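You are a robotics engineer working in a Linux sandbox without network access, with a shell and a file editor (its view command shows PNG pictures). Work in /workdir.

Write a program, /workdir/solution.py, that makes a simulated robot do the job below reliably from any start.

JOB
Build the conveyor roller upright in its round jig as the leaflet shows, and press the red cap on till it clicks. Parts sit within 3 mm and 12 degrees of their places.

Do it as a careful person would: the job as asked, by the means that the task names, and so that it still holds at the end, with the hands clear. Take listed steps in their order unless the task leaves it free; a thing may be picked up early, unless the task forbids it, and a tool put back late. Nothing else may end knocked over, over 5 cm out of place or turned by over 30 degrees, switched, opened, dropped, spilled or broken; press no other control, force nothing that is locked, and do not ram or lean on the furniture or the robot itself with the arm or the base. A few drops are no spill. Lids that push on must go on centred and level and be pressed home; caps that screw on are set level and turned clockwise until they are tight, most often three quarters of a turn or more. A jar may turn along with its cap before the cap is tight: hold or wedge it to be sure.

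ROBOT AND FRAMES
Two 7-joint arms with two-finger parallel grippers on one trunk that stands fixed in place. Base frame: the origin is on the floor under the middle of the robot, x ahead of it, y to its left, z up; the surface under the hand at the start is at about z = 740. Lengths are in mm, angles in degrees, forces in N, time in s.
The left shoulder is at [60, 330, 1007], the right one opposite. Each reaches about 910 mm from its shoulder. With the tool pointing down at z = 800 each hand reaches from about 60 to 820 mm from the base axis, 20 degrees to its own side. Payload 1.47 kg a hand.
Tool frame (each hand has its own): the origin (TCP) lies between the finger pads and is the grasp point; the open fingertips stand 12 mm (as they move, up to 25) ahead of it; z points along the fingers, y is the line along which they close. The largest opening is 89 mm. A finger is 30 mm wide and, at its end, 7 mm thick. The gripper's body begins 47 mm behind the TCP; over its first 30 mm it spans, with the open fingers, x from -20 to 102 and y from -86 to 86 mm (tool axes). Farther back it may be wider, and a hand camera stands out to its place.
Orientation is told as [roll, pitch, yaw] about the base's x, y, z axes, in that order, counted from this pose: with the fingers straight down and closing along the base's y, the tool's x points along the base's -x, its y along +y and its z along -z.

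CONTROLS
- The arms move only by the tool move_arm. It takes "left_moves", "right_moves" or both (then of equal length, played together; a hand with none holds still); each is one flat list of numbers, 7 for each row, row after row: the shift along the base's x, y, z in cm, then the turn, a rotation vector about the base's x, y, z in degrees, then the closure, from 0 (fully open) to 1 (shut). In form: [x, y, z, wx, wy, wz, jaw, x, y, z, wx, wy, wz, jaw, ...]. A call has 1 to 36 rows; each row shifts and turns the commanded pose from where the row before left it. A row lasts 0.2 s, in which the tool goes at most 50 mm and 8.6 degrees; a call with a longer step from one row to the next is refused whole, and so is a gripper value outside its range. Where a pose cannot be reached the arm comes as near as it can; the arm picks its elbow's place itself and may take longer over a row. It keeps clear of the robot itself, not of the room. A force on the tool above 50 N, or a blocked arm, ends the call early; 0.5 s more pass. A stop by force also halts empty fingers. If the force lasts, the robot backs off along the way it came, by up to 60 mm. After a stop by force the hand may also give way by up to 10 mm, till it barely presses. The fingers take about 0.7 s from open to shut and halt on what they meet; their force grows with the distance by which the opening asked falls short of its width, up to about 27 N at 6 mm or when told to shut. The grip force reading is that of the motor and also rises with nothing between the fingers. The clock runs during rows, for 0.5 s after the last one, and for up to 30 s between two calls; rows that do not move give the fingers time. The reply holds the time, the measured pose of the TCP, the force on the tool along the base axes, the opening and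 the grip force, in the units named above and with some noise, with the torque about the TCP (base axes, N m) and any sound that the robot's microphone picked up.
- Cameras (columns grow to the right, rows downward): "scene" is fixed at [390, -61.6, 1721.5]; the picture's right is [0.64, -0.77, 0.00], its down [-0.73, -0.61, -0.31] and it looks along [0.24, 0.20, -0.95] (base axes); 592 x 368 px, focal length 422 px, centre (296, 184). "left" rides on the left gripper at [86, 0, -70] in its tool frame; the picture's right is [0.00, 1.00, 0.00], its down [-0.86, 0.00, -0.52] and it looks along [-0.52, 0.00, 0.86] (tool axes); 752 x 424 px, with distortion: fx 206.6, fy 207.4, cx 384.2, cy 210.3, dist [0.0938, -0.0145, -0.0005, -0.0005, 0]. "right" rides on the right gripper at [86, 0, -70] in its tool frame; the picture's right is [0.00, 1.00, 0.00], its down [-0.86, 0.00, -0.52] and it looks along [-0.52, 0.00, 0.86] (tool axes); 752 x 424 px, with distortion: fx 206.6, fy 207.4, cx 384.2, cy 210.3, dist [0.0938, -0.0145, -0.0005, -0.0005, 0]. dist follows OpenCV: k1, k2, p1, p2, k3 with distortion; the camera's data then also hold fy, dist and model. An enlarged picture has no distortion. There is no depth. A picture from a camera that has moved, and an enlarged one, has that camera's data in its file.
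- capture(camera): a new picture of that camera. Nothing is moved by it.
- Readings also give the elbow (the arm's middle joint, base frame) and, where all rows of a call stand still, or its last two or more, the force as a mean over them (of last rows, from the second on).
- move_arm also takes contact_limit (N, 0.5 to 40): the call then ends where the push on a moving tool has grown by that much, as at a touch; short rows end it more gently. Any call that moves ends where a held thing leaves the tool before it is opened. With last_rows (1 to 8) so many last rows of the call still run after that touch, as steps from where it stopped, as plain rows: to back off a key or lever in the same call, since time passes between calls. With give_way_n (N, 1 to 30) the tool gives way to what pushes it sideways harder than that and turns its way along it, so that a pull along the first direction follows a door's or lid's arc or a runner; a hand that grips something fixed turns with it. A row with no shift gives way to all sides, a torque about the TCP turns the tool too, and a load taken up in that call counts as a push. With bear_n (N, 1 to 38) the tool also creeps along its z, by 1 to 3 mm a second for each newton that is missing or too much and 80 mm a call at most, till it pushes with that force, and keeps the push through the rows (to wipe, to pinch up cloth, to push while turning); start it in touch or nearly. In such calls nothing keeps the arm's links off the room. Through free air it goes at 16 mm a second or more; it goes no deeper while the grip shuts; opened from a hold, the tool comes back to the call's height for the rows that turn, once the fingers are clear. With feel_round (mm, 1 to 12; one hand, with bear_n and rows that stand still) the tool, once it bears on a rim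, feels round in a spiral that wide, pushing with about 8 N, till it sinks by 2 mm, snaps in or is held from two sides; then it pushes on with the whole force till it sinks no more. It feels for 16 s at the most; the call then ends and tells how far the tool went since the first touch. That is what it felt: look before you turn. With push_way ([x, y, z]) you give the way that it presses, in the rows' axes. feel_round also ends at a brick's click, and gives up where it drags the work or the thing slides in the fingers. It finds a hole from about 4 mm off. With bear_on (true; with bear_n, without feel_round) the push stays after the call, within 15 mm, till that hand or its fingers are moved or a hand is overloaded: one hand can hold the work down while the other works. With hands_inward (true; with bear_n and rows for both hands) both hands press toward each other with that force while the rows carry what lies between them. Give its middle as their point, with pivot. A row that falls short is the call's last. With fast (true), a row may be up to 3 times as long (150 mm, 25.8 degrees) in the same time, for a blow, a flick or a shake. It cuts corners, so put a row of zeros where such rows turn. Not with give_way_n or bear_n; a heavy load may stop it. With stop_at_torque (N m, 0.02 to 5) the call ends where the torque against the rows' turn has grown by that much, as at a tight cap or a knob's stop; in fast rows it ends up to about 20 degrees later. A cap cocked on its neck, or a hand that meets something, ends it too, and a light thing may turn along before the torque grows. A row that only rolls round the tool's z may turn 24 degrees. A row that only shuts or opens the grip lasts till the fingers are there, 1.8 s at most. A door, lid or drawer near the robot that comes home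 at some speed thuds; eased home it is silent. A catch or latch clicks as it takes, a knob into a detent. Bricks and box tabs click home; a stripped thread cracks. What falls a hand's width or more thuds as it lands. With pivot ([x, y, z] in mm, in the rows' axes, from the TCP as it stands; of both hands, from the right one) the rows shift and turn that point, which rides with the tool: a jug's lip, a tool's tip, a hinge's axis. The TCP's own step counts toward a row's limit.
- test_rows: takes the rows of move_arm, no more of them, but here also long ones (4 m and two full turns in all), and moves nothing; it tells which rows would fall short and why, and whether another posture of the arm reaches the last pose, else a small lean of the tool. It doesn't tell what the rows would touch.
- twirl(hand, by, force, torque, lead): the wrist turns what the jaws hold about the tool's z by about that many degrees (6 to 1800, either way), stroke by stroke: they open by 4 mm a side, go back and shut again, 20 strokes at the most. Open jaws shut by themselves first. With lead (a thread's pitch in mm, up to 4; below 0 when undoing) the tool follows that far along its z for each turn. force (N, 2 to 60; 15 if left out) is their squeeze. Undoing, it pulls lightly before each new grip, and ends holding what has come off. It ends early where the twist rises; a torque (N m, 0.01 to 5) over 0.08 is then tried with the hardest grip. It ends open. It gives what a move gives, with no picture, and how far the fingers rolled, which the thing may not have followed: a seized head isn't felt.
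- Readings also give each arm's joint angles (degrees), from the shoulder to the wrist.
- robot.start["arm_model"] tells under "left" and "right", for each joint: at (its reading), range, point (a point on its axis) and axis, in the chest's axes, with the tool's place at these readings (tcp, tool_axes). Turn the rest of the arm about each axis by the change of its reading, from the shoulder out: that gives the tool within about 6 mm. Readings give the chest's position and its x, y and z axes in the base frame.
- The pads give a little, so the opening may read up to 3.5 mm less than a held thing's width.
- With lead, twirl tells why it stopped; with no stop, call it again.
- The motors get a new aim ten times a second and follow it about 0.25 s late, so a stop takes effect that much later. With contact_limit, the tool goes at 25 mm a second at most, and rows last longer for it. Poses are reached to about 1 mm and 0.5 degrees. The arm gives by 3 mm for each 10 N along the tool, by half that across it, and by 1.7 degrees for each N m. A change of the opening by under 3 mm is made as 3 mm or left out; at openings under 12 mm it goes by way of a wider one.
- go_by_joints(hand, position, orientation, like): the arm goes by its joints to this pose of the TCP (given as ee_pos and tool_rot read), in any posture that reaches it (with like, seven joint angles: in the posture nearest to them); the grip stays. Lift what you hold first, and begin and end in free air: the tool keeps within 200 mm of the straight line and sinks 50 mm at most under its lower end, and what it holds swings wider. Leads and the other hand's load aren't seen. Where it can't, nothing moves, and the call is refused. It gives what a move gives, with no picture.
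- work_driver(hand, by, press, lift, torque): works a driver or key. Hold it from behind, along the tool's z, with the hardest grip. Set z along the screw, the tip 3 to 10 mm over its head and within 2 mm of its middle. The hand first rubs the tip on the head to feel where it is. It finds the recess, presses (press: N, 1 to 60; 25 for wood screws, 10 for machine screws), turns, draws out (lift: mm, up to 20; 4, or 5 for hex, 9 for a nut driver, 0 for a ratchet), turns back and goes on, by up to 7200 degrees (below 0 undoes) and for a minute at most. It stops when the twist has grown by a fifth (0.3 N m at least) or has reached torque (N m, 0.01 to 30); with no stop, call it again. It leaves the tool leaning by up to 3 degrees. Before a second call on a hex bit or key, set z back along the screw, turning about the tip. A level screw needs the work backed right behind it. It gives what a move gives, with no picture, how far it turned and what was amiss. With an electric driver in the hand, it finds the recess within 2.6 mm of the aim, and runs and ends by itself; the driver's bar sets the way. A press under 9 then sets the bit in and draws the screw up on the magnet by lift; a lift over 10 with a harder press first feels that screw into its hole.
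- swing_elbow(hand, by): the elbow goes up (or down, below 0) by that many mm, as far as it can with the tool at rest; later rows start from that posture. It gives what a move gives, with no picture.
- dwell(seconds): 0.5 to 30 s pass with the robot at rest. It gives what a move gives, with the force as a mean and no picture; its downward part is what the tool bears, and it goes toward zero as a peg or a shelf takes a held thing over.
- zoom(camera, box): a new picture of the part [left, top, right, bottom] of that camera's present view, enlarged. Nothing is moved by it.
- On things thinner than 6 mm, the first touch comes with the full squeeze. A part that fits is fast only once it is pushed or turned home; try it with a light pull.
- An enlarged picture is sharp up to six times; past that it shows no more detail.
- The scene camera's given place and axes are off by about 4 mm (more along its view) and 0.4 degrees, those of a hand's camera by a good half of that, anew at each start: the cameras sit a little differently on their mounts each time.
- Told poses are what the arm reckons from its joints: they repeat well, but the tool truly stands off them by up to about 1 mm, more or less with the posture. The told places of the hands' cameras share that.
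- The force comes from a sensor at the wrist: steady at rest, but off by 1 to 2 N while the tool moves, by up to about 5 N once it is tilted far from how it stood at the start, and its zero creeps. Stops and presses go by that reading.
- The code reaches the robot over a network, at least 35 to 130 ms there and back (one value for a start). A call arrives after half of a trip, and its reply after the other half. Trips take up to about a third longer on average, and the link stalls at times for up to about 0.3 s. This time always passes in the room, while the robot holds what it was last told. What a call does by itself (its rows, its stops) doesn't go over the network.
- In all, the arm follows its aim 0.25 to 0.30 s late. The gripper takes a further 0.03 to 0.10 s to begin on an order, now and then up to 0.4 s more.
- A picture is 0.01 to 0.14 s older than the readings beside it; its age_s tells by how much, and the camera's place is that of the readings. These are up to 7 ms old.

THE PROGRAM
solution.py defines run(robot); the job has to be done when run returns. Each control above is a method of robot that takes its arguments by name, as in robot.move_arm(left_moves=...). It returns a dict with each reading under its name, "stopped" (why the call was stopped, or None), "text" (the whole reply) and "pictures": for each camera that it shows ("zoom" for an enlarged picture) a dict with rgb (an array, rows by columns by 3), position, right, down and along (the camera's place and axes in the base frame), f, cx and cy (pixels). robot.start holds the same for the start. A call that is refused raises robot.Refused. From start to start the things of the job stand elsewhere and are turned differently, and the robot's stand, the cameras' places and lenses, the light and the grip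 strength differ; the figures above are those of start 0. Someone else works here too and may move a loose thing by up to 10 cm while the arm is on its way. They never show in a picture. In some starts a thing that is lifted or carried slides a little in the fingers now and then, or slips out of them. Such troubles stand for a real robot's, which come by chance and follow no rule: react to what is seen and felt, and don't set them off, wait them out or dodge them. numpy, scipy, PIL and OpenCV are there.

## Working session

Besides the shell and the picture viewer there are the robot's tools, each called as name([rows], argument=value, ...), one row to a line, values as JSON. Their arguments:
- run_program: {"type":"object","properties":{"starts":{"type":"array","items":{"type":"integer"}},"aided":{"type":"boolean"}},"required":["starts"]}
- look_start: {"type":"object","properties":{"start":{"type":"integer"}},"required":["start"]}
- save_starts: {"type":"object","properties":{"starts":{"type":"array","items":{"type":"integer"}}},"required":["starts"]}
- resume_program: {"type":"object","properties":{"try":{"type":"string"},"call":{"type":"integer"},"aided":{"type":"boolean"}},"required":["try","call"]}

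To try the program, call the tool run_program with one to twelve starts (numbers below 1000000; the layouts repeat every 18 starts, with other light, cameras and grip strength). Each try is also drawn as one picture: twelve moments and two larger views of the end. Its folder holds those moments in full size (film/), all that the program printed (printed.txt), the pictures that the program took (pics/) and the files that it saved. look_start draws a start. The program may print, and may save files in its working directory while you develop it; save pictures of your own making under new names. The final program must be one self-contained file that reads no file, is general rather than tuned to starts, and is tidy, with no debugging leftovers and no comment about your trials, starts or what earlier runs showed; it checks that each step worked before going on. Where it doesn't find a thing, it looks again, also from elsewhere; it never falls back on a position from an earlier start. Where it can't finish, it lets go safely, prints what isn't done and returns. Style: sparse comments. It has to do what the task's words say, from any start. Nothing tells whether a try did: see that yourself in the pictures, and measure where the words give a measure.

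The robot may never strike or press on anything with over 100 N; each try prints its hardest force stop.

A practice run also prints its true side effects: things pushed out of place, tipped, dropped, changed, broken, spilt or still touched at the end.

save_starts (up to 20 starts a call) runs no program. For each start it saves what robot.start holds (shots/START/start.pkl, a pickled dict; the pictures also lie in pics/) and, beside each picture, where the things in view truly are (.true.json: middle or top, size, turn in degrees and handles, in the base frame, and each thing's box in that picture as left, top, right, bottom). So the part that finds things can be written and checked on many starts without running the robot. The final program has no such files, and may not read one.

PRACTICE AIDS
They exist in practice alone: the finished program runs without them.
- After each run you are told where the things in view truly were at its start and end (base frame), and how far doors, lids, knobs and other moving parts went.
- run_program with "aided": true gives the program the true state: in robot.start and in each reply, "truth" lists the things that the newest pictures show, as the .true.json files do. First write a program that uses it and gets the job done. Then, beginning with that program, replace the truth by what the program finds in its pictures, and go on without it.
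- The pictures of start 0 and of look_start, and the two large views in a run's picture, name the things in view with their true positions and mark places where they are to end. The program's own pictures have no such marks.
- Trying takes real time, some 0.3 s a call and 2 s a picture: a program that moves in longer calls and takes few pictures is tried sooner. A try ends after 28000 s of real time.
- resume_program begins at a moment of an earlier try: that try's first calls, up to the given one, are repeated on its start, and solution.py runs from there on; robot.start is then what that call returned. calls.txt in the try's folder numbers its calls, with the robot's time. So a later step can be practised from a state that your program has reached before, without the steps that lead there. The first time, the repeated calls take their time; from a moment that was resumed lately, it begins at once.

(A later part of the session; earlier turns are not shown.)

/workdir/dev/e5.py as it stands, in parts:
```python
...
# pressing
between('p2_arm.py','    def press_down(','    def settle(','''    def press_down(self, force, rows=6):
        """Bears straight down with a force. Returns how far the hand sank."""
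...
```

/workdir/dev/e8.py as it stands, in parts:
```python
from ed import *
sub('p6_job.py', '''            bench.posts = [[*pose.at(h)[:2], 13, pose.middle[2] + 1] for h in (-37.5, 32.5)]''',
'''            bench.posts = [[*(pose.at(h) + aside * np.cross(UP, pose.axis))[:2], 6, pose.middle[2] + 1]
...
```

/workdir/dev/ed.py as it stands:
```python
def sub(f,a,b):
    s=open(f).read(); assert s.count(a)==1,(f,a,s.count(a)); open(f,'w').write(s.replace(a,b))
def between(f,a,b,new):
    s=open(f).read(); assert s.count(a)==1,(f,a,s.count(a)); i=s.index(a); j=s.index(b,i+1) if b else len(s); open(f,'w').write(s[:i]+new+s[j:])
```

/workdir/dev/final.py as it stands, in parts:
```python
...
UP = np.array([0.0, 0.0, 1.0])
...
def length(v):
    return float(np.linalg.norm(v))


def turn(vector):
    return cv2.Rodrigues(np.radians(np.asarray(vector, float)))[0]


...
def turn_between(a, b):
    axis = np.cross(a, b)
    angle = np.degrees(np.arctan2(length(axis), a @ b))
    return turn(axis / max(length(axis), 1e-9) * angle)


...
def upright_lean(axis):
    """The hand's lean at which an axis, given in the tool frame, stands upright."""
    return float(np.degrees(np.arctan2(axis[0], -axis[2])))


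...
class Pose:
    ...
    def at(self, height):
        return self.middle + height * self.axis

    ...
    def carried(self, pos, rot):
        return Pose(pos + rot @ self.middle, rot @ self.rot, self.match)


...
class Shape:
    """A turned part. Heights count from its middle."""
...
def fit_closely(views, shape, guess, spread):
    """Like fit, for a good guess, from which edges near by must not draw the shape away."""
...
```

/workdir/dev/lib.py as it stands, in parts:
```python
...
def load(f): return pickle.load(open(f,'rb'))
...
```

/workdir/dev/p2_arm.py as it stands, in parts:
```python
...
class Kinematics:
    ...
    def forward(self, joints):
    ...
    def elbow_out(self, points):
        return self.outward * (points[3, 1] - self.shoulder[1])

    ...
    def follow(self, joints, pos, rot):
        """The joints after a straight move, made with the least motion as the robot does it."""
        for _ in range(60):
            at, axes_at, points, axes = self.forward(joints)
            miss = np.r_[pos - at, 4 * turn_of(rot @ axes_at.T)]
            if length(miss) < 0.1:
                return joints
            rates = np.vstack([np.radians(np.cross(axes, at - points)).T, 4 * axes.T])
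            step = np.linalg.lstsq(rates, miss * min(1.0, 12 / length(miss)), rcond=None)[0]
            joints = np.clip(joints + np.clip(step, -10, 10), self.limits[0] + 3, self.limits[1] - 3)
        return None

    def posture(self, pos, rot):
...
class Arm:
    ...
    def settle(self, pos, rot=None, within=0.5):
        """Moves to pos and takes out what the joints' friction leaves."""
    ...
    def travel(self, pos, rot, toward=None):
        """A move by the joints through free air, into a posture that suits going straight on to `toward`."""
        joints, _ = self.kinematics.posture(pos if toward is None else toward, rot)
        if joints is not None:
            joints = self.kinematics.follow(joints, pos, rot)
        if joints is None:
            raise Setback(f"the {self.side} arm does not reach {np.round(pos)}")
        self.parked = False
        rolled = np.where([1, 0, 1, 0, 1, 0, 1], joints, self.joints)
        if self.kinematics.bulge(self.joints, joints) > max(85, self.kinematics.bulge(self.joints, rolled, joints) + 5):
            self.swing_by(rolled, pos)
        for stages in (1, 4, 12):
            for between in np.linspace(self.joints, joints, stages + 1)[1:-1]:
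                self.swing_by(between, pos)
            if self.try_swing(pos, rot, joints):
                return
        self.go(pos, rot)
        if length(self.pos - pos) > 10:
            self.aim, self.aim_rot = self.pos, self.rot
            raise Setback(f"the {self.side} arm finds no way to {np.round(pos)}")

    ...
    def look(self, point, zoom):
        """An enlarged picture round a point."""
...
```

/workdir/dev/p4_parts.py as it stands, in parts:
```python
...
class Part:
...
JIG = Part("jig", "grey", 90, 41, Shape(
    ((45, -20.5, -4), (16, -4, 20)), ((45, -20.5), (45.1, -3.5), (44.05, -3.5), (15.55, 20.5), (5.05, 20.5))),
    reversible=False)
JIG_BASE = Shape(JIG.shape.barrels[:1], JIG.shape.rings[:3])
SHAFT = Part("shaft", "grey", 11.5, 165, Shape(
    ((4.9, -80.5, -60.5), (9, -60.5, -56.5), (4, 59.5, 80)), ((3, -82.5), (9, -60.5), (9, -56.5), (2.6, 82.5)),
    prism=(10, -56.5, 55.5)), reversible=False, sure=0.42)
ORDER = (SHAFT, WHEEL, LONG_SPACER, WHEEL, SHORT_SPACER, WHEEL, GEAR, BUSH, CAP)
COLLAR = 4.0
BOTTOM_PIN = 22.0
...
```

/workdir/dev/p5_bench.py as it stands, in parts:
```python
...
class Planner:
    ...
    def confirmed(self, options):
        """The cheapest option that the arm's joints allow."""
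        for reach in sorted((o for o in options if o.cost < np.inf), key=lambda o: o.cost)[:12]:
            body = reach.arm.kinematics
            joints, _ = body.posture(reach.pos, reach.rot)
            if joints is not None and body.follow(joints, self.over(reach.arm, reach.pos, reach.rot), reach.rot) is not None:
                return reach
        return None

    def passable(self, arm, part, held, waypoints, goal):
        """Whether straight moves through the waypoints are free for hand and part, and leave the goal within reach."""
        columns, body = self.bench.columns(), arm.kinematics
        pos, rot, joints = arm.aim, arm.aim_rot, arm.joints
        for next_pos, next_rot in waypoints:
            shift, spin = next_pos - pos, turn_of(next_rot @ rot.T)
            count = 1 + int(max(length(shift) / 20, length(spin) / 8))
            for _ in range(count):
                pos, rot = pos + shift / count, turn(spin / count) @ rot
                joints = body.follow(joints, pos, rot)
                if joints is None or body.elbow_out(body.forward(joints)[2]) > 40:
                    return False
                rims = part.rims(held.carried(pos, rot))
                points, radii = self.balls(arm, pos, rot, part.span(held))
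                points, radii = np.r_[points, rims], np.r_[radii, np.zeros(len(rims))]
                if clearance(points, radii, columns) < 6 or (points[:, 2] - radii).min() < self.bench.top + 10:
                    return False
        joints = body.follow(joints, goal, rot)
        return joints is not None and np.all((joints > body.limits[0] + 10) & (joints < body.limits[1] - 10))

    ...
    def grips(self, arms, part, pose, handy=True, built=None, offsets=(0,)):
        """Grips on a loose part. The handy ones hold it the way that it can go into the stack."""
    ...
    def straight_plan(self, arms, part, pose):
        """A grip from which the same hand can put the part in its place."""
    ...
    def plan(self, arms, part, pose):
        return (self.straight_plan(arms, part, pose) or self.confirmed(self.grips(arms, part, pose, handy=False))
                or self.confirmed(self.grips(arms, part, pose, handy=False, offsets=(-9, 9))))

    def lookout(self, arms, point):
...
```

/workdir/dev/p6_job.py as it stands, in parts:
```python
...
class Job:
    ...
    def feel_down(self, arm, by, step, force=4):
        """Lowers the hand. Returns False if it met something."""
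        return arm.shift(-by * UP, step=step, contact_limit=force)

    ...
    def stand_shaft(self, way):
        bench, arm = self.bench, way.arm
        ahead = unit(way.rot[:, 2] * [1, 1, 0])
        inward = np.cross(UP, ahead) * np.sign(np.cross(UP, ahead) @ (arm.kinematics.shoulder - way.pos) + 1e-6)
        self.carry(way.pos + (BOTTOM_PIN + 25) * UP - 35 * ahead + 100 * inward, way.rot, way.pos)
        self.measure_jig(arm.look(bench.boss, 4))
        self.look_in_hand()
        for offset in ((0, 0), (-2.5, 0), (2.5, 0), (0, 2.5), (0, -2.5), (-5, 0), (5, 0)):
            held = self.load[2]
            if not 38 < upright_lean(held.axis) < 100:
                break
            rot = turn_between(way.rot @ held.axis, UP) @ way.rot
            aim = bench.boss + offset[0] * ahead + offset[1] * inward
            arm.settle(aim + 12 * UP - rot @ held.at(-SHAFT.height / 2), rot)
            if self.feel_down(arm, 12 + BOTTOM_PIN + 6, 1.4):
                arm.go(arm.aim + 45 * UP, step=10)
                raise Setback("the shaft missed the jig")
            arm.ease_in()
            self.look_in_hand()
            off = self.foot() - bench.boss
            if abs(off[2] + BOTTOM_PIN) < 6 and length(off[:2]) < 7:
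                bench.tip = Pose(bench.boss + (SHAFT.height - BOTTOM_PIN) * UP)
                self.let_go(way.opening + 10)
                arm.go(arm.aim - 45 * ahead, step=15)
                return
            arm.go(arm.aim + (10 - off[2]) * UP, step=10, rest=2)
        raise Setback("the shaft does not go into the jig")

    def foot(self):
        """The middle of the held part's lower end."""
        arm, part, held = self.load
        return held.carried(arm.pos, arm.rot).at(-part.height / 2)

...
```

```bash
cd /workdir/dev && sed -n 248,262p p4_parts.py; sed -n 1,215p p5_bench.py
```

```text
        swivels = [slid.changed(np.r_[0, 0, 0, pitch * rot[:, 1]]) for pitch in (-30, -18, -7, 7, 18, 30)]
        poses += [fit_closely([view], part.shape, guess, 2 * swivelling) if part is SHAFT else fit_part([view], part, guess)
                  for guess in swivels]
    swivelled = best_of(*poses)
    return swivelled if swivelled.match > slid.match + (0.01 if part is SHAFT else 0.07) else slid


def shaft_top(free):
    """The shape of as much of the standing shaft as sticks out, with heights counted from its tip."""
    pin, rings = ((4, -min(free, 23), -2.5),), ((2.6, 0), (4, -2.5))
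    if free < TOP_PIN + 5:
        return Shape(pin, rings)
    return Shape(pin, rings, ((10, -TOP_PIN),), prism=(10, -min(free, 55), -TOP_PIN))


# ---------------------------------------------------------------- the bench

class Bench:
    """What is known of the board and the things on it."""

    def __init__(self):
        self.top = 746.0
        self.low = self.high = None
        self.jig = self.tip = None
        self.posts = []
        self.loose = []
        self.mistaken = []
        self.built = []

    @property
    def middle(self):
        return np.r_[(self.low + self.high) / 2, self.top]

    @property
    def boss(self):
        return self.jig.at(JIG.height / 2)

    @property
    def seat(self):
        """The height at which the next part comes to rest."""
        return self.boss[2] + COLLAR + sum(part.height for part in self.built[1:])

    def set_top(self, z):
        for pose in [self.jig, self.tip] + [pose for _, pose in self.loose]:
            if pose:
                pose.middle = pose.middle + (z - self.top) * UP
        self.top = z

    def place_jig(self, jig):
        if self.tip:
            self.tip = Pose(self.tip.middle + jig.middle - self.jig.middle, self.tip.rot)
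        self.jig = jig

    def off_board(self, points):
        return np.maximum(self.low - points[..., :2], points[..., :2] - self.high).max(-1)

    def floor(self, points):
        return self.top - BOARD_THICKNESS * (self.off_board(points) > 2.5)

    def on_shaft(self, z):
        foot = self.boss - BOTTOM_PIN / 2 * UP
        return foot + (self.tip.middle - foot) * (z - foot[2]) / (self.tip.middle[2] - foot[2])

    def columns(self, without=None, built=None):
        """All obstacles as upright columns: x, y, radius and top."""
        built = self.built if built is None else built
        boss = self.boss
        columns = [[*boss[:2], 45, boss[2] - 23], [*boss[:2], 16, boss[2]]] + self.posts
        if built:
            columns.append([*boss[:2], 6, boss[2] + SHAFT.height - BOTTOM_PIN + 2])
            tops = boss[2] + COLLAR + np.cumsum([part.height for part in built[1:]])
            columns += [[*boss[:2], part.width / 2, top - 2 * part.six_sided] for part, top in zip(built[1:], tops)]
        for part, pose in self.loose:
            if pose is without:
                continue
            if part is SHAFT:
                columns += [[*pose.at(h)[:2], 9, pose.at(h)[2] + 9] for h in range(-80, 81, 10)]
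            else:
                across, upright = length(pose.axis[:2]), abs(pose.axis[2])
                columns.append([*pose.middle[:2], np.hypot(part.width, across * part.height) / 2,
                                pose.middle[2] + (upright * part.height + across * part.width) / 2])
        return np.array(columns)

    def find_board(self, views):
        points = []
        for view in views:
            labels, count = ndimage.label(ndimage.binary_opening(greenish(view), iterations=3))
            if count:
                pixels = np.argwhere(labels == 1 + np.bincount(labels.ravel())[1:].argmax())[::5, ::-1]
                points.append(view.onto(pixels.astype(float), self.top)[:, :2])
        if not points:
            raise Setback("the board is not in sight")
        self.low, self.high = np.percentile(np.concatenate(points), [0.05, 99.95], axis=0)
        if np.prod(self.high - self.low) < 1e5:
            raise Setback("too little of the board is in sight")

    def find_jig(self, views):
        found = []
        for view in views:
            for contrast, pixel in spots(view, JIG, self.top)[:4]:
                guess = Pose(view.onto(pixel, self.top + 15) + 5.5 * UP)
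                pose = fit([view], JIG_BASE, guess, [5, 5, 0, 0, 0, 0], blurs=(3, 1.5, 0.7, 0.3))
                if pose.match > 0.28 and self.off_board(pose.middle) < 30:
                    found.append((pose.match + contrast, pose))
        return max(found, key=lambda f: f[0], default=(0, None))[1]

    def find_standing_shaft(self, view):
        turned = [Pose(self.boss + (SHAFT.height / 2 - BOTTOM_PIN) * UP, turn(UP * angle)) for angle in range(0, 60, 15)]
        swings = [[*np.cross(np.radians(axis), 70 * UP), *axis] for axis in np.eye(3)[:2]]
        pose = best_fit([view], SHAFT.shape, turned, swings + [[0, 0, 1, 0, 0, 0], [0, 0, 0, 0, 0, 6]])
        found = pose.match > 0.28
        self.tip = Pose(pose.at(SHAFT.height / 2), turn(UP * azimuth_of(pose.rot[:, 0]))) if found else None
        return pose if found else None

    def find_on_shaft(self, view, part):
        shape = replace(part.shape, hexagons=())
        places = [Pose(self.on_shaft(z + part.height / 2), self.tip.rot) for z in np.arange(self.seat, self.tip.middle[2] + 2)]
        guesses = sorted(places, key=lambda pose: -match_of([view], shape, pose, 1.0))[:9:4] + places[:1]
        spread = [0.7, 0.7, 1.2, 1, 1, 6 if shape.teeth else 0]
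        pose = best_of(*(fit_closely([view], shape, guess, spread) for guess in guesses))
        astray = length(pose.middle - self.on_shaft(pose.middle[2]))
        if pose.match < 0.55 * part.sure or astray > 5 or pose.at(-part.height / 2)[2] < self.seat - 4:
            return None
        return pose if pose.match / part.sure + 2 * colour_share(view, part, pose) > 1.05 else None

    def stuck(self, part, pose):
        return part is not SHAFT and pose.at(-part.height / 2)[2] > self.seat + 7

    def at_rest(self, view, part, pose, within):
        """The pose, set level and onto the board or table if it is nearly so."""
        if part.reversible and pose.axis[2] < 0:
            pose = flipped(pose)
        if part is SHAFT or propped(part, pose):
            return pose
        standing = abs(pose.axis[2]) > 0.7
        z = self.floor(pose.middle) + (part.height if standing else part.width) / 2
        if abs(pose.middle[2] - z) > within:
            return pose
        level = turn_between(pose.axis, unit(pose.axis * ([0, 0, 1] if standing else [1, 1, 0]))) @ pose.rot
        guess = Pose(view.onto(view.project(pose.middle), z), level)
        return Pose(fit([view], part.shape, guess, [0.5, 0.5, 0, 0, 0, 0], blurs=(0.3, 0.1)).middle, level, pose.match)

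    def stack_mask(self, view, with_base):
        """The pixels that show the jig, what stands in it, or the shaft's cradle."""
        mask = np.zeros(view.rgb.shape[:2], np.uint8)
        posts = len(self.posts)
        columns = self.columns()[:2 + posts + len(self.built)]
        bottoms = [self.top, columns[0, 3]] + [self.top] * posts + [self.boss[2]] * len(self.built)
        for (x, y, radius, top), bottom in list(zip(columns, bottoms))[0 if with_base else 1:]:
            points = np.concatenate([ring(radius + 2, z, 24)[:, 0] for z in (bottom, top)]) + [x, y, 0]
            cv2.fillConvexPoly(mask, cv2.convexHull(view.project(points).clip(-9000, 9000).astype(np.int32)), 1)
        return mask > 0

    def candidates(self, view, part):
        """The pixels at which a loose part of this kind may be, each with its contrast."""
        hidden = None if part.colour in HUES else self.stack_mask(view, part.colour == "black")
        found = []
        for contrast, pixel in spots(view, part, self.top, hidden)[:30]:
            place = view.onto(pixel, self.top + 7)
            if part.colour in HUES or (place[0] > self.low[0] - 45 and view.shows(place[None])[0]):
                found.append((contrast * np.interp(self.off_board(place), [10, 35], [1, 0.4]), pixel))
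        return sorted(found, key=lambda spot: -spot[0])[:12]

    def sightings(self, view, part):
        if part is SHAFT:
            return [(pose.match, pose) for pose in find_lying_shaft(view, self.top, 3) if pose.match > 0.15]
        found = []
        for contrast, pixel in self.candidates(view, part):
            shape = replace(part.shape, hexagons=())
            pose = best_fit([view], shape, upright_guesses(view, part, pixel, self.top), [3, 3, 1, 3, 3, 0])
            if part.colour in HUES or pose.match + contrast > 0.55:
                found.append((pose.match + contrast, pose))
        return found

    def take_stock(self, views):
        """Lists the loose parts anew, the likeliest sightings of each kind."""
        wanted, first = ORDER[len(self.built):], not self.loose and not self.built
        self.loose = []
        for part in dict.fromkeys(wanted):
            sightings = [(merit * 0.5 ** self.doubts(part, pose), pose)
                         for view in views for merit, pose in self.sightings(view, part)]
            distinct = []
            for _, pose in sorted(sightings, key=lambda sighting: -sighting[0]):
                if all(length((pose.middle - other.middle)[:2]) > 30 for other in distinct):
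                    distinct.append(pose)
            self.loose += [(part, pose) for pose in distinct[:wanted.count(part)]]
            if first:
                self.mistaken += [(part, pose.middle) for pose in distinct[wanted.count(part):]]

    def doubts(self, part, pose):
        return (sum(kind is part and length((at - pose.middle)[:2]) < 20 for kind, at in self.mistaken)
                + (self.off_board(pose.middle) > 35))

    def count_in(self, part):
        self.built.append(part)
        alike = sorted((pose for kind, pose in self.loose if kind is part), key=lambda pose: -pose.match)
        for pose in alike[ORDER[len(self.built):].count(part):]:
            self.update(pose)

    def update(self, old, part=None, new=None):
        self.loose = [entry for entry in self.loose if entry[1] is not old] + ([(part, new)] if new else [])

    def free_places(self):
        """Places on the board with room round them, the roomiest and most central first."""
        places = np.array([[x, y, self.top] for x in np.arange(self.low[0] + 45, self.high[0] - 40, 25)
                           for y in np.arange(self.low[1] + 60, self.high[1] - 55, 25)])
        columns = self.columns()
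        room = (np.linalg.norm(places[:, None, :2] - columns[:, :2], axis=2) - columns[:, 2]).min(1)
        merit = np.minimum(room, 75) - 0.08 * np.linalg.norm(places - self.middle + [50, 0, 0], axis=1)
        return [places[k] for k in np.argsort(-merit) if room[k] > 38]


# ---------------------------------------------------------------- planning

@lru_cache
def hand_points(opening):
    """The hand as balls in the tool frame: x, y, z and radius."""
    half, tip = opening / 2, tip_reach(opening)
    boxes = [([-21, 0, -100], [29, 51, -46]), ([-38, 0, -150], [38, 51, -100]), ([-56, 0, -120], [-33, 25, -80]),
             ([-15, half, tip - 40], [15, half + 7, tip]), ([-10, half + 7, tip - 56], [10, half + 16, tip - 9]),
             ([-15, half, -75], [15, half * 0.75 + 50, tip - 50])]
    points = [np.stack(np.meshgrid(*[np.linspace(a, b, 2 + int((b - a) / 8)) for a, b in zip(low, high)]), -1)
              for low, high in boxes]
    camera = [(75, -76), (95, -64), (110, -87), (90, -99)]
    points += [line([a[0], y, a[1]], [b[0], y, b[1]], 6)[:, 0] for a, b in zip(camera, camera[1:] + camera[:1])
               for y in (0, 6, 13)]
    points = np.concatenate([p.reshape(-1, 3) for p in points])
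    points = np.concatenate([points, points * [1, -1, 1]])
```

```bash
cd /workdir/dev && cat p3_view.py; cat tail.py; cat lib.py; cat ed.py; cat lg.sh; cat mk.sh
```

```text
# ---------------------------------------------------------------- pictures

class View:
    """An enlarged (so undistorted) picture, with the hand's pose and opening if a hand took it."""

    def __init__(self, picture, position=None, hand=None):
        self.rgb = np.asarray(picture["rgb"], np.float32)
        self.position = np.array(picture["position"] if position is None else position, float)
        self.axes = np.array([picture["right"], picture["down"], picture["along"]], float)
        self.focal = picture["f"]
        self.middle = np.array([picture["cx"], picture["cy"]]) - 0.5
        self.size = np.array(self.rgb.shape[1::-1])
        self.hand = hand
        self.fields = {}

    def project(self, points):
        local = (points - self.position) @ self.axes.T
        return self.middle + self.focal * local[..., :2] / np.maximum(local[..., 2:], 1.0)

    def onto(self, pixels, z):
        """Where the lines of sight through pixels meet a level plane."""
        rays = (pixels - self.middle) / self.focal @ self.axes[:2] + self.axes[2]
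        return self.position + rays * (z - self.position[2]) / rays[..., 2:]

    def scale(self, point):
        """Pixels a millimetre."""
        return self.focal / max((point - self.position) @ self.axes[2], 1.0)

    def sample(self, image, points):
        grid = self.project(points).astype(np.float32)
        return cv2.remap(image, grid, None, cv2.INTER_LINEAR)

    def edges(self, blur):
        """Edge normals as doubled angles, with faint and strong edges made about equal."""
        if not self.fields:
            soft = cv2.GaussianBlur(np.sqrt(self.rgb + 8), (0, 0), 1.0)
            gx, gy = (cv2.Sobel(soft, cv2.CV_32F, *order, scale=1 / 8) for order in ((1, 0), (0, 1)))
            xx, yy, xy = (gx * gx).sum(2), (gy * gy).sum(2), (gx * gy).sum(2)
            level = cv2.dilate(xx + yy, np.ones((5, 5))) + 8 * np.median(xx + yy) + 0.004
            self.fields[0] = np.dstack([xx - yy, 2 * xy]) / level[..., None]
        blur = round(2 * blur) / 2
        if blur not in self.fields:
            self.fields[blur] = cv2.GaussianBlur(self.fields[0], (0, 0), blur) * float(np.hypot(1, blur))
        return self.fields[blur]

    def shows(self, points):
        """Which points are in the picture and not behind the fingers or the gripper's body."""
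        pixels = self.project(points)
        seen = np.all((pixels > 3) & (pixels < self.size - 4), axis=-1)
        if self.hand:
            pos, rot, opening = self.hand
            eye, local = (self.position - pos) @ rot, (points - pos) @ rot
            for low, high in hand_boxes(opening):
                with np.errstate(divide="ignore", invalid="ignore"):
                    a, b = (low - eye) / (local - eye), (high - eye) / (local - eye)
                enter, leave = np.minimum(a, b).max(-1), np.maximum(a, b).min(-1)
                seen &= ~((enter < leave) & (enter < 1) & (leave > 0))
        return seen


def hand_boxes(opening):
    """The fingers, their links and the gripper's body as boxes in the tool frame."""
    half, tip = opening / 2, tip_reach(opening)
    boxes = [([-25, -52, -150], [27, 52, -45])]
    for low, high in (([-16, half, tip - 41], [16, half + 8, tip + 0.5]),
                      ([-10, half, tip - 56], [10, half + 17, tip - 7]),
                      ([-15, half + 6, -75], [15, half * 0.75 + 53, tip - 44])):
        boxes += [(low, high), ([low[0], -high[1], low[2]], [high[0], -low[1], high[2]])]
    return np.array(boxes, float)


# ---------------------------------------------------------------- fitting shapes to pictures

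@dataclass
class Pose:
    """A thing's middle and axes: z along its bore, x square to a flat if it is six-sided."""
    middle: np.ndarray
    rot: np.ndarray = field(default_factory=lambda: np.eye(3))
    match: float = 0.0

    @property
    def axis(self):
        return self.rot[:, 2]

    def at(self, height):
        return self.middle + height * self.axis

    def changed(self, change):
        return Pose(self.middle + change[:3], turn(change[3:]) @ self.rot)

    def inside(self, pos, rot):
        return Pose((self.middle - pos) @ rot, rot.T @ self.rot, self.match)

    def carried(self, pos, rot):
        return Pose(pos + rot @ self.middle, rot @ self.rot, self.match)


def line(a, b, count):
    """Points of an edge, each with the edge's direction."""
    a, b = np.array(a, float), np.array(b, float)
    return np.stack([np.linspace(a, b, count), np.tile(unit(b - a), (count, 1))], 1)


@lru_cache
def ring(radius, height, count=None):
    count = count or int(np.clip(6 * radius, 24, 60))
    angle = np.linspace(0, 2 * np.pi, count, endpoint=False)
    c, s, zero = np.cos(angle), np.sin(angle), np.zeros(count)
    return np.stack([np.c_[radius * c, radius * s, zero + height], np.c_[-s, c, zero]], 1)


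@lru_cache
def hexagon(across, height):
    sides = [(heading(a) * across / 2 + height * UP, heading(a + 90) * across * 0.24) for a in range(0, 360, 60)]
    return np.concatenate([line(middle - half, middle + half, 8) for middle, half in sides])


@lru_cache
def toothed(count, root, tip, height):
    flanks = [line([root + 0.8, side * 2.2, height], [tip - 0.6, side * 1.35, height], 2) for side in (-1, 1)]
    tooth = np.concatenate(flanks + [ring(tip, height, 1), ring(root, height, 1) @ turn(UP * 180 / count)])
    return np.concatenate([tooth @ turn(UP * 360 * k / count) for k in range(count)])


@dataclass(frozen=True)
class Shape:
    """A turned part. Heights count from its middle."""
    barrels: tuple          # radius, bottom, top
    rings: tuple            # radius, height
    hexagons: tuple = ()    # width across flats, height
    bore: float = 0.0
    teeth: tuple = ()       # count, root radius, tip radius, height of the faces
    prism: tuple = ()       # width across flats, bottom, top

    def outline(self, eye):
        """The edges that are seen from a place in the part's own frame."""
        edges = [ring(*r) for r in self.rings] + [hexagon(*h) for h in self.hexagons]
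        away = length(eye[:2])
        uprights = [(radius, azimuth_of(eye) + side * np.degrees(np.arccos(radius / away)), bottom, top)
                    for radius, bottom, top in self.barrels if away > radius for side in (-1, 1)]
        if self.prism:
            uprights += [(self.prism[0] / np.sqrt(3), angle, *self.prism[1:]) for angle in range(30, 360, 60)]
        for radius, angle, bottom, top in uprights:
            count = int(min((top - bottom) * away / length(eye) / 1.2, 40))
            if count > 1:
                edges.append(line(*(radius * heading(angle) + z * UP for z in (bottom + 1, top - 1)), count))
        if self.teeth:
            edges.append(toothed(*self.teeth) * np.array([1, 1, np.sign(eye[2])]))
        edges = np.concatenate(edges)
        return edges[~self.hides(edges[:, 0], eye)]

    def hides(self, points, eye):
        ray = eye - points
        ray[np.abs(ray) < 1e-6] = 1e-6
        nearest = -(points * ray)[:, :2].sum(1) / (ray * ray)[:, :2].sum(1)
        hidden = np.zeros(len(points), bool)
        cores = ((self.prism[0] / 2 + 0.4, *self.prism[1:]),) if self.prism else ()
        for radius, bottom, top in self.barrels + cores:
            enter, leave = np.clip(np.sort([(z - points[:, 2]) / ray[:, 2] for z in (bottom + 0.1, top - 0.1)], 0), 0, 1)
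            off = [np.hypot(*(points + t[:, None] * ray)[:, :2].T) for t in (np.clip(nearest, enter, leave), enter, leave)]
            hidden |= (enter < leave) & (off[0] < radius - 0.05) & (np.maximum(off[1], off[2]) > self.bore + 0.05)
        return hidden


def matches(views, shape, pose, changes, blur):
    """How well the shape's edges lie on edges in the pictures, for each small change (shift, turn) of its pose."""
    total, count = np.zeros(len(changes)), 0
    spins = Rotation.from_rotvec(changes[:, 3:], degrees=True).as_matrix().transpose(0, 2, 1)
    for view in views:
        edges = shape.outline((view.position - pose.middle) @ pose.rot) @ pose.rot.T
        edges = edges[view.shows(edges[:, 0] + pose.middle)]
        if len(edges):
            points = edges[:, 0] @ spins + (pose.middle + changes[:, :3])[:, None]
            way = view.project(edges[:, 0] + pose.middle + 0.1 * edges[:, 1]) - view.project(edges[:, 0] + pose.middle)
            angle = 2 * np.arctan2(way[:, 1], way[:, 0])
            found = view.sample(view.edges(blur * view.scale(pose.middle)), points)
            total -= found[..., 0] @ np.cos(angle) + found[..., 1] @ np.sin(angle)
            count += len(edges)
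    return total / max(count, 30)


def rows_of(spread):
    spread = np.diag(spread) if np.ndim(spread) == 1 else np.array(spread)
    return spread[np.any(spread != 0, axis=1)]


def fit(views, shape, guess, spread, blurs=(1.2, 0.6, 0.3, 0.1), trust=0.004):
    """The pose that suits the pictures best. The rows of `spread` are the changes to be reckoned with."""
    spread = rows_of(spread)
    random = np.random.default_rng(0)
    mean, scatter = np.zeros(len(spread)), np.eye(len(spread))
    pose = guess
    for blur in blurs:
        scatter = 1.5 * scatter + 0.003 * np.eye(len(spread))
        for _ in range(5):
            steps = random.multivariate_normal(0 * mean, scatter, 70 * len(spread))
            merit = matches(views, shape, pose, steps @ spread, blur) - trust * ((mean + steps) ** 2).sum(1)
            best = steps[np.argsort(-merit)[:8 * len(spread)]]
            mean, scatter = mean + best.mean(0), 0.7 * best.T @ best / len(best) + 0.15 * scatter
            pose = pose.changed(best.mean(0) @ spread)
    pose.match = match_of(views, shape, pose)
    return pose


def fit_closely(views, shape, guess, spread):
    """Like fit, for a good guess, from which edges near by must not draw the shape away."""
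    spread = rows_of(spread)
    steps = np.random.default_rng(0).normal(size=(500 * len(spread), len(spread)))
    merit = matches(views, shape, guess, steps @ spread, 0.25) - 0.004 * (steps ** 2).sum(1)
    start = guess.changed(steps[merit.argmax()] @ spread)
    return best_of(fit(views, shape, start, spread / 3, blurs=(0.2, 0.1)), fit(views, shape, guess, spread))


def best_of(*poses):
    return max(poses, key=lambda pose: pose.match)


def match_of(views, shape, pose, blur=0.15):
    return float(matches(views, shape, pose, np.zeros((1, 6)), blur)[0])


def fit_flats(views, shape, pose):
    """Finds how a six-sided thing is turned, and fits it anew."""
    pose = max((Pose(pose.middle, pose.rot @ turn(UP * angle)) for angle in range(-30, 30, 2)),
               key=lambda turned: match_of(views, shape, turned, 0.25))
    return fit(views, shape, pose, along(pose.rot, [0.3, 0.3, 0.5, 1.5, 1.5, 2]), blurs=(0.25, 0.1))


def along(rot, spread):
    """Shifts along, and turns about, the given axes."""
    return np.diag(spread) @ np.kron(np.eye(2), rot.T)


class Pads:
    """The free edges of the finger pads, in the tool frame."""

    def __init__(self, opening):
        tip, half = tip_reach(opening), opening / 2 + 0.5
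        self.edges = np.concatenate([edge for y in (-half, half) for edge in (
            line([-11, y, tip], [11, y, tip], 24), line([-15, y, tip - 4], [-15, y, tip - 32], 24))])

    def outline(self, eye):
        return self.edges


def best_fit(views, shape, guesses, spread, **options):
    return best_of(*(fit(views, shape, guess, spread, **options) for guess in guesses))


# ================= development logging
import pickle, time, traceback
_log = open('log.txt', 'w', buffering=1); _views = []; _depth = [0]; _t0 = time.time(); _state = {'t': 0, 'truth': {}}
def _f(x):
    if isinstance(x, Pose): return f"Pose({np.round(x.middle,1).tolist()} tilt {tilt_of(x.axis):.1f}@{azimuth_of(x.axis):.0f} spin {azimuth_of(x.rot[:,0])%60:.1f} m {x.match:.2f})"
    if isinstance(x, Part): return x.name
    if isinstance(x, Arm): return x.side
    if isinstance(x, View): return f"view{x.n}"
    if isinstance(x, Reach): return f"Reach({x.arm.side} {np.round(x.pos).tolist()} az {azimuth_of(np.cross(x.rot[:,1],UP))+180:.0f} lean {np.degrees(np.arctan2(x.rot[2,0],-x.rot[2,2])):.0f} cost {x.cost:.0f})"
    if isinstance(x, np.ndarray): return 'R' if x.ndim > 1 else str(np.round(x, 1).tolist())
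    if isinstance(x, (list, tuple)): return '[' + ', '.join(map(_f, x)) + ']'
    if isinstance(x, float): return f"{x:.1f}"
    return str(x)
def _p(*a): print(f"{_state['t']:6.1f} {time.time()-_t0:4.0f} " + ' ' * _depth[0], *a, file=_log)
def _wrap(cls, name, after=None, enter=True):
    fn = getattr(cls, name)
    def w(self, *a, **k):
        if enter: _p(name, *map(_f, a))
        _depth[0] += 1
        try: r = fn(self, *a, **k)
        except Exception as e:
            _depth[0] -= 1
            if not getattr(e, 'told', 0): _p(name, '!!', repr(e)[:150], '' if isinstance(e, Setback) else 'BUG ' + traceback.format_exc())
            e.told = 1; raise
        _depth[0] -= 1
        if after or r is not None: _p(name, '->', _f(r) if r is not None else '', after(self) if after else '')
        return r
    setattr(cls, name, w)
def _held(j):
    a, p, h = j.load
    return f"held {np.round(h.middle,1).tolist()} lean {np.degrees(np.arctan2(h.axis[0],-h.axis[2])):.1f} roll {np.degrees(h.axis[1]):.1f} m {h.match:.2f} w {a.width}"
for _n in ('pick', 'put_aside', 'stand_shaft', 'thread', 'press_cap', 'add', 'free_hands', 'survey', 'come_over', 'approach', 'take_off', 'make_room', 'shift_aside'):
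    if hasattr(Job, _n): _wrap(Job, _n)
for _n in ('inspect', 'locate', 'refine', 'way_on'): _wrap(Job, _n, enter=False)
_wrap(Job, 'slide_down', lambda j: f"foot {j.foot()[2]:.1f} seat {j.bench.seat:.1f}", False)
_wrap(Job, 'look_in_hand', _held, False)
_wrap(Job, 'measure_jig', lambda j: _f(j.bench.jig) + f' v{len(_views)-1}', False)
_wrap(Job, 'measure_tip', lambda j: _f(j.bench.tip) + f' v{len(_views)-1}', False)
_wrap(Job, 'calibrate', lambda j: _f([a.mount for a in j.arms]), False)
_wrap(Planner, 'plan', enter=False); _wrap(Planner, 'way_down', enter=False)
_wrap(Bench, 'take_stock', lambda b: f"board {_f(b.low)} {_f(b.high)} {b.top:.1f}" + ''.join(f"\n\t\t{p.name} {_f(q)}" for p, q in b.loose), False)
_look = Arm.look
def _look2(self, *a):
    v = _look(self, *a); v.n = len(_views)
    _views.append(dict(rgb=v.rgb.astype('u1'), position=v.position, right=v.axes[0], down=v.axes[1], along=v.axes[2], f=v.focal,
                       cx=v.middle[0] + .5, cy=v.middle[1] + .5, hand=v.hand, t=_state['t'], truth=_state.get('last')))
    return v
Arm.look = _look2
class _Spy:
    def __init__(self, robot): self._r = robot; self._n = 0
    def __getattr__(self, name):
        fn = getattr(self._r, name)
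        if name in ('start', 'Refused'): return fn
        def call(**k):
            try: r = fn(**k)
            except self._r.Refused as e: _p('   refused', name, str(e)[:60], np.round(k.get('position', [])), np.round(k.get('like', []))); raise
            self._n += 1; _state['t'] = r.get('t', _state['t']); _state['last'] = r.get('truth')
            side = k.get('hand') or ('left' if 'left_moves' in k else 'right')
            odd = [l for l in r['text'].split('\n') if any(w in l for w in ('sound', 'lean', 'short', 'heard'))]
            if name != 'zoom' and (r['stopped'] and 'as much as was asked' not in r['stopped'] or odd or _state.get('verbose')):
                _p(f'   #{self._n}', side, r[side + '_ee_pos'], 'F', r.get(side + '_mean force', r[side + '_force']), 'w', r[side + '_grip_width'], str(r['stopped'])[:70], *[o[:150] for o in odd])
            return r
        return call
_press = Job.press_cap
def _press2(self, *a):
    _state['verbose'] = True
    try: return _press(self, *a)
    finally: _state['verbose'] = False
Job.press_cap = _press2
_run = run
def run(robot):
    try: _run(_Spy(robot))
    except Exception: _p(traceback.format_exc()); print(traceback.format_exc()[-600:])
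    pickle.dump(_views, open('views.pkl', 'wb'))
import glob,pickle,time
for _f in sorted(glob.glob('/workdir/dev/p[0-9]*.py')): exec(compile(open(_f).read(),_f,'exec'))
from show import sheet
np.set_printoptions(suppress=True,precision=2,linewidth=170)
def load(f): return pickle.load(open(f,'rb'))
def V(d,mount=np.zeros(3),hand=True):
    h=d.get('hand'); p=d['position']+(h[1]@mount if h else 0)
    return View(d,p,h if hand else None)
def draw(v,items,crop=None,mag=2):
    im=cv2.resize(v.rgb,None,fx=mag,fy=mag,interpolation=cv2.INTER_CUBIC).clip(0,255).astype('u1')
    for shape,pose in items:
        e=shape.outline((v.position-pose.middle)@pose.rot)[:,0]@pose.rot.T+pose.middle
        for p in v.project(e[v.shows(e)]): cv2.circle(im,tuple(np.round(((p+.5)*mag-.5)*8).astype(int)),8,(255,0,255),-1,cv2.LINE_AA,3)
    if crop:
        c=(v.project(items[0][1].middle)+.5)*mag; r=crop*v.scale(items[0][1].middle)*mag
        im=cv2.resize(cv2.getRectSubPix(im,(int(2*r),int(2*r)),tuple(map(float,c))),(300,300),interpolation=cv2.INTER_AREA)
    return im
def sub(f,a,b):
    s=open(f).read(); assert s.count(a)==1,(f,a,s.count(a)); open(f,'w').write(s.replace(a,b))
def between(f,a,b,new):
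    s=open(f).read(); assert s.count(a)==1,(f,a,s.count(a)); i=s.index(a); j=s.index(b,i+1) if b else len(s); open(f,'w').write(s[:i]+new+s[j:])
# usage: lg.sh run_folder [from-pattern] [lines]
grep -v $'^\t' /workdir/runs/$1/log.txt | grep -v -E ' (come_over|plan|locate|measure_jig) ' | awk -v p="${2:-.}" '$0~p{f=1} f' | sed 's/Pose//; s/  */ /g' | cut -c1-${4:-150} | head -${3:-60}
cd /workdir/dev; cat p[0-9]*.py > final.py; cat final.py ${1:-tail.py} > ../solution.py; python3 -m pyflakes final.py 2>/dev/null; python3 -c "exec(open('../solution.py').read().replace(\"open('log.txt'\",\"open('/dev/null'\"))"
```

```bash
cd /workdir/dev && python3 - <<'E'
from ed import *
sub('p2_arm.py','''        """The joints after a straight move, made with the least motion as the robot does it."""''',
 '''        """The joints after a straight move, made with the least motion as the robot does it, if the elbow stays in."""''')
sub('p2_arm.py','''            if length(miss) < 0.1:
                return joints
''','''            if length(miss) < 0.1:
                return joints if self.elbow_out(points) < 32 else None
''')
sub('p2_arm.py','''        if joints is not None:
            joints = self.kinematics.follow(joints, pos, rot)
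        if joints is None:
''','''        if joints is not None:
            joints = self.kinematics.follow(joints, pos, rot)
        if joints is None:
            joints, _ = self.kinematics.posture(pos, rot)
        if joints is None:
''')
sub('p5_bench.py','''key=lambda o: o.cost)[:12]:''','''key=lambda o: o.cost)[:30]:''')
sub('p5_bench.py','''                if joints is None or body.elbow_out(body.forward(joints)[2]) > 40:''','''                if joints is None:''')
sub('p5_bench.py','''        return (self.straight_plan(arms, part, pose) or self.confirmed(self.grips(arms, part, pose, handy=False))
                or self.confirmed(self.grips(arms, part, pose, handy=False, offsets=(-9, 9))))
''','''        grip = self.straight_plan(arms, part, pose)
        for offsets in ((0,), (-9, 9), (-25, 25), (-40, 40), (-52, 52))[:5 if part is SHAFT else 2]:
            grip = grip or self.confirmed(self.grips(arms, part, pose, handy=False, offsets=offsets))
        return grip
''')
sub('p4_parts.py','''ORDER = (''','''SHAFT_FOOT = Shape(SHAFT.shape.barrels[:2], ((4.9, -80.5),) + SHAFT.shape.rings[1:3])
ORDER = (''')
sub('p4_parts.py','''SHAFT = Part(''','''JIG_BOSS = Shape(JIG.shape.barrels[1:], JIG.shape.rings[3:])
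SHAFT = Part(''')
between('p6_job.py','''        for offset in ((0, 0), (-2.5, 0)''','''            if self.feel_down(arm, 12 + BOTTOM_PIN''','''        searches = [np.zeros(3)] + [1.8 * side * way for way in (ahead, inward) for side in (-1, 1)]
        for offset in searches + [3.4 * turn(UP * angle) @ ahead for angle in range(0, 360, 60)]:
            held = self.load[2]
            if not 38 < upright_lean(held.axis) < 100:
                break
            rot = turn_between(way.rot @ held.axis, UP) @ way.rot
            aim = bench.boss - rot @ held.at(-SHAFT.height / 2)
            arm.settle(aim + 20 * UP, rot, 1.0)
            arm.settle(aim + self.sight_hole() + offset + 12 * UP, rot, 0.4)
''')
sub('p6_job.py','''    def foot(self):''','''    def sight_hole(self):
        """How much farther than reckoned the jig's hole is from the held shaft's foot, by a picture of both."""
        (arm, _, held), jig = self.load, self.bench.jig
        view = arm.look(self.bench.boss + 10 * UP, 6)
        shaft = held.carried(*view.hand[:2])
        boss = fit_closely([view], JIG_BOSS, jig, [1.5, 1.5, 0, 0, 0, 0])
        foot = fit_closely([view], SHAFT_FOOT, shaft, [1, 1, 0, 0, 0, 0])
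        return (boss.middle - jig.middle - foot.middle + shaft.middle) * (min(boss.match, foot.match) > 0.25)

    def foot(self):''')
sub('tail.py',"for _n in ('inspect', 'locate', 'refine', 'way_on')","for _n in ('inspect', 'locate', 'refine', 'way_on', 'sight_hole')")
sub('taildrop.py',"for _n in ('inspect', 'locate', 'refine', 'way_on')","for _n in ('inspect', 'locate', 'refine', 'way_on', 'sight_hole')")
E
sed -n 76,100p taildrop.py; sh lg.sh 030_start36 'make_room' 30 200; sh lg.sh 030_start39 'red cap' 40 200
```

```text
    pickle.dump(_views, open('views.pkl', 'wb'))

# ================= development only: let go of parts on the way, to exercise the recovery
_carry = Job.carry
_rng = None
def _carry2(self, pos, rot, goal):
    global _rng
    arm, part, held = self.load
    if _rng is None: _rng = np.random.default_rng(int(abs(self.bench.jig.middle[:2]).sum() * 1000) + DROP_SEED)
    done = _state.setdefault('drops', {})
    if _rng.random() < DROP_P.get(part.colour, 0) and done.get(part.name, 0) < 1 and sum(done.values()) < 4:
        done[part.name] = done.get(part.name, 0) + 1
        share = _rng.uniform(0.15, 1.0)
        goal_pos = arm.aim + share * (pos - arm.aim)
        goal_rot = turn(share * turn_of(rot @ arm.aim_rot.T)) @ arm.aim_rot
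        goal_pos[2] = max(goal_pos[2], min(pos[2], arm.aim[2]))
        if self.planner.passable(arm, part, held, [(goal_pos, goal_rot)], goal_pos):
            arm.go(goal_pos, goal_rot)
            arm.move(arm.aim + 30 * unit((arm.kinematics.shoulder - arm.aim) * [1, 1, 0] + _rng.normal(size=3) * [300, 300, 0]), opening=part.span(held) + 8, step=8, rest=3)
            _p('DROPPED', part.name, np.round(arm.pos))
            raise Setback('dropped on purpose')
    return _carry(self, pos, rot, goal)
Job.carry = _carry2
DROP_SEED = 0
DROP_P = {'grey': 0.1, 'black': 0.15, 'white': 0.6, 'blue': 0.5, 'orange': 0.3, 'yellow': 0.7, 'red': 0.9}
 154.7 267 make_room shaft ([659.5, 13.0, 758.0] tilt 90.0@-89 spin 1.2 m 0.37)
 154.7 268 shift_aside blue spacer ([560.1, -2.8, 754.8] tilt 0.3@45 spin 60.0 m 0.49)
 154.7 268 approach blue spacer ([560.1, -2.8, 754.8] tilt 0.3@45 spin 60.0 m 0.49)
 168.3 278 approach -> [([559.8, -2.1, 755.0] tilt 0.0@0 spin 0.0 m 0.87), Reach(right [553.0, -6.0, 773.0] az 30 lean 47 cost 5)] 
 168.3 278 pick blue spacer ([559.8, -2.1, 755.0] tilt 0.0@0 spin 0.0 m 0.87) Reach(right [553.0, -6.0, 773.0] az 30 lean 47 cost 5)
 172.0 281 refine -> ([560.2, -2.2, 755.0] tilt 0.0@141 spin 0.0 m 0.86) 
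 186.0 294 pick -> ([560.2, -2.2, 755.0] tilt 0.0@141 spin 0.0 m 0.86) 
 186.0 294 put_aside
 186.0 294 way_down -> Reach(right [736.0, -100.0, 774.0] az 20 lean 47 cost 2) 
 198.3 309 put_aside -> ([742.6, -97.1, 755.4] tilt 0.2@-179 spin 49.9 m 1.00) 
 198.3 309 approach shaft ([659.5, 13.0, 758.4] tilt 90.0@-89 spin 1.2 m 0.37)
 205.1 322 approach -> [([659.7, 13.1, 758.4] tilt 90.0@-89 spin 1.1 m 0.37), None] 
 205.1 322 make_room shaft ([659.7, 13.1, 758.4] tilt 90.0@-89 spin 1.1 m 0.37)
 205.1 323 shift_aside yellow bush ([641.5, -99.7, 751.3] tilt 0.7@-146 spin 60.0 m 0.82)
 205.1 323 approach yellow bush ([641.5, -99.7, 751.3] tilt 0.7@-146 spin 60.0 m 0.82)
 219.9 335 approach -> [([643.5, -101.5, 751.4] tilt 0.0@173 spin 60.0 m 0.90), Reach(right [639.0, -107.0, 774.0] az 50 lean 47 cost 49)] 
 219.9 335 pick yellow bush ([643.5, -101.5, 751.4] tilt 0.0@173 spin 60.0 m 0.90) Reach(right [639.0, -107.0, 774.0] az 50 lean 47 cost 49)
 223.4 338 refine -> ([643.4, -100.9, 751.4] tilt 0.0@-28 spin 60.0 m 0.88) 
 237.4 351 pick -> ([643.4, -100.9, 751.4] tilt 0.0@-28 spin 60.0 m 0.88) 
 237.4 351 put_aside
 237.4 351 way_down -> Reach(right [561.0, -125.0, 774.0] az 20 lean 47 cost 3) 
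 240.8 354 DROPPED yellow bush [ 581. -110. 818.]
 240.8 354 put_aside !! Setback('dropped on purpose') 
 240.8 354 free_hands
 244.7 357 survey
 255.8 382 take_stock -> board [520.4, -356.4] [826.1, 338.0] 744.5
 255.8 382 add shaft True
 276.1 397 approach shaft ([653.8, 14.4, 758.3] tilt 90.0@-89 spin 0.6 m 0.42)
 283.5 409 approach -> [([659.8, 12.9, 758.1] tilt 89.9@-89 spin 10.5 m 0.36), None] 
 283.5 409 make_room shaft ([659.8, 12.9, 758.1] tilt 89.9@-89 spin 10.5 m 0.36)
 645.7 854 add red cap False
 645.7 854 approach red cap ([781.4, -131.0, 752.9] tilt 0.6@-7 spin 0.0 m 0.63)
 651.1 860 approach -> [([781.9, -129.5, 753.1] tilt 0.0@-142 spin 0.0 m 0.93), Reach(right [775.0, -132.0, 775.0] az 20 lean 47 cost 7)] 
 651.1 860 pick red cap ([781.9, -129.5, 753.1] tilt 0.0@-142 spin 0.0 m 0.93) Reach(right [775.0, -132.0, 775.0] az 20 lean 47 cost 7)
 656.3 865 refine -> ([781.7, -129.6, 753.1] tilt 0.0@-177 spin 0.0 m 0.94) 
 670.6 881 pick -> ([781.7, -129.6, 753.1] tilt 0.0@-177 spin 0.0 m 0.94) 
 670.6 882 look_in_hand -> view77 held [-11.1, -0.1, 20.2] lean 47.1 roll -0.0 m 0.83 w 15.7
 670.6 882 way_on -> Reach(right [692.0, 42.0, 950.0] az 30 lean 47 cost 1) 
 670.6 882 thread Reach(right [692.0, 42.0, 950.0] az 30 lean 47 cost 1)
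 674.7 887 #408 right [692.6, -55.5, 898.5] F [0.08, -0.82, 2.97] w 24.1 None heard: thud
 674.7 887 DROPPED red cap [693. -56. 898.]
 674.7 887 thread !! Setback('dropped on purpose') 
 674.7 887 free_hands
 678.5 890 survey
 690.9 901 take_stock -> board [525.1, -359.2] [825.6, 339.7] 746.2
 690.9 901 add red cap True
 699.1 909 approach red cap ([697.3, -32.7, 753.1] tilt 3.0@93 spin 0.0 m 0.50)
 703.7 918 approach -> [([697.5, -29.7, 753.2] tilt 180.0@-90 spin 60.0 m 0.83), Reach(right [691.0, -34.0, 775.0] az 30 lean 47 cost 45)] 
 703.7 918 pick red cap ([697.5, -29.7, 753.2] tilt 180.0@-90 spin 60.0 m 0.83) Reach(right [691.0, -34.0, 775.0] az 30 lean 47 cost 45)
 711.3 923 refine -> ([697.0, -29.9, 757.7] tilt 178.5@65 spin 60.0 m 0.84) 
 723.2 933 pick -> ([697.0, -29.9, 757.7] tilt 178.5@65 spin 60.0 m 0.84) 
 723.2 933 put_aside
 723.2 933 way_down -> Reach(right [657.0, -83.0, 776.0] az 130 lean -32 cost 96) 
 740.3 958 put_aside -> ([669.6, -99.9, 754.2] tilt 90.0@-50 spin 0.0 m 1.00) 
 740.3 958 approach red cap ([669.6, -99.9, 754.2] tilt 90.0@-50 spin 0.0 m 1.00)
 745.8 968 approach -> [([672.6, -102.5, 754.2] tilt 90.0@-48 spin 41.6 m 0.59), Reach(right [679.0, -110.0, 773.0] az 312 lean -4 cost 104)] 
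 745.8 968 pick red cap ([672.6, -102.5, 754.2] tilt 90.0@-48 spin 41.6 m 0.59) Reach(right [679.0, -110.0, 773.0] az 312 lean -4 cost 104)
 752.7 972 refine -> ([672.3, -102.4, 754.2] tilt 90.0@-48 spin 41.5 m 0.72) 
 764.8 988 pick !! Setback('the fingers missed the red cap') 
 764.8 988 free_hands
 770.5 992 survey
 784.2 1004 take_stock -> board [525.2, -359.3] [826.7, 339.6] 746.1
 784.2 1004 add red cap True
 792.9 1012 approach red cap ([619.8, -19.9, 753.3] tilt 3.2@-85 spin 0.0 m 0.46)
 805.2 1025 approach -> [([619.7, -19.8, 754.1] tilt 90.0@-59 spin 31.3 m 0.57), Reach(right [625.0, -16.0, 776.0] az 31 lean 25 cost 100)] 
 805.2 1025 pick red cap ([619.7, -19.8, 754.1] tilt 90.0@-59 spin 31.3 m 0.57) Reach(right [625.0, -16.0, 776.0] az 31 lean 25 cost 100)
 808.5 1029 refine -> ([620.0, -20.5, 754.1] tilt 90.0@-58 spin 31.6 m 0.53) 
 822.0 1046 pick -> ([620.0, -20.5, 754.1] tilt 90.0@-58 spin 31.6 m 0.53) 
 822.0 1046 put_aside
 822.0 1046 way_down -> Reach(right [696.0, -68.0, 776.0] az 80 lean 25 cost 66) 
```

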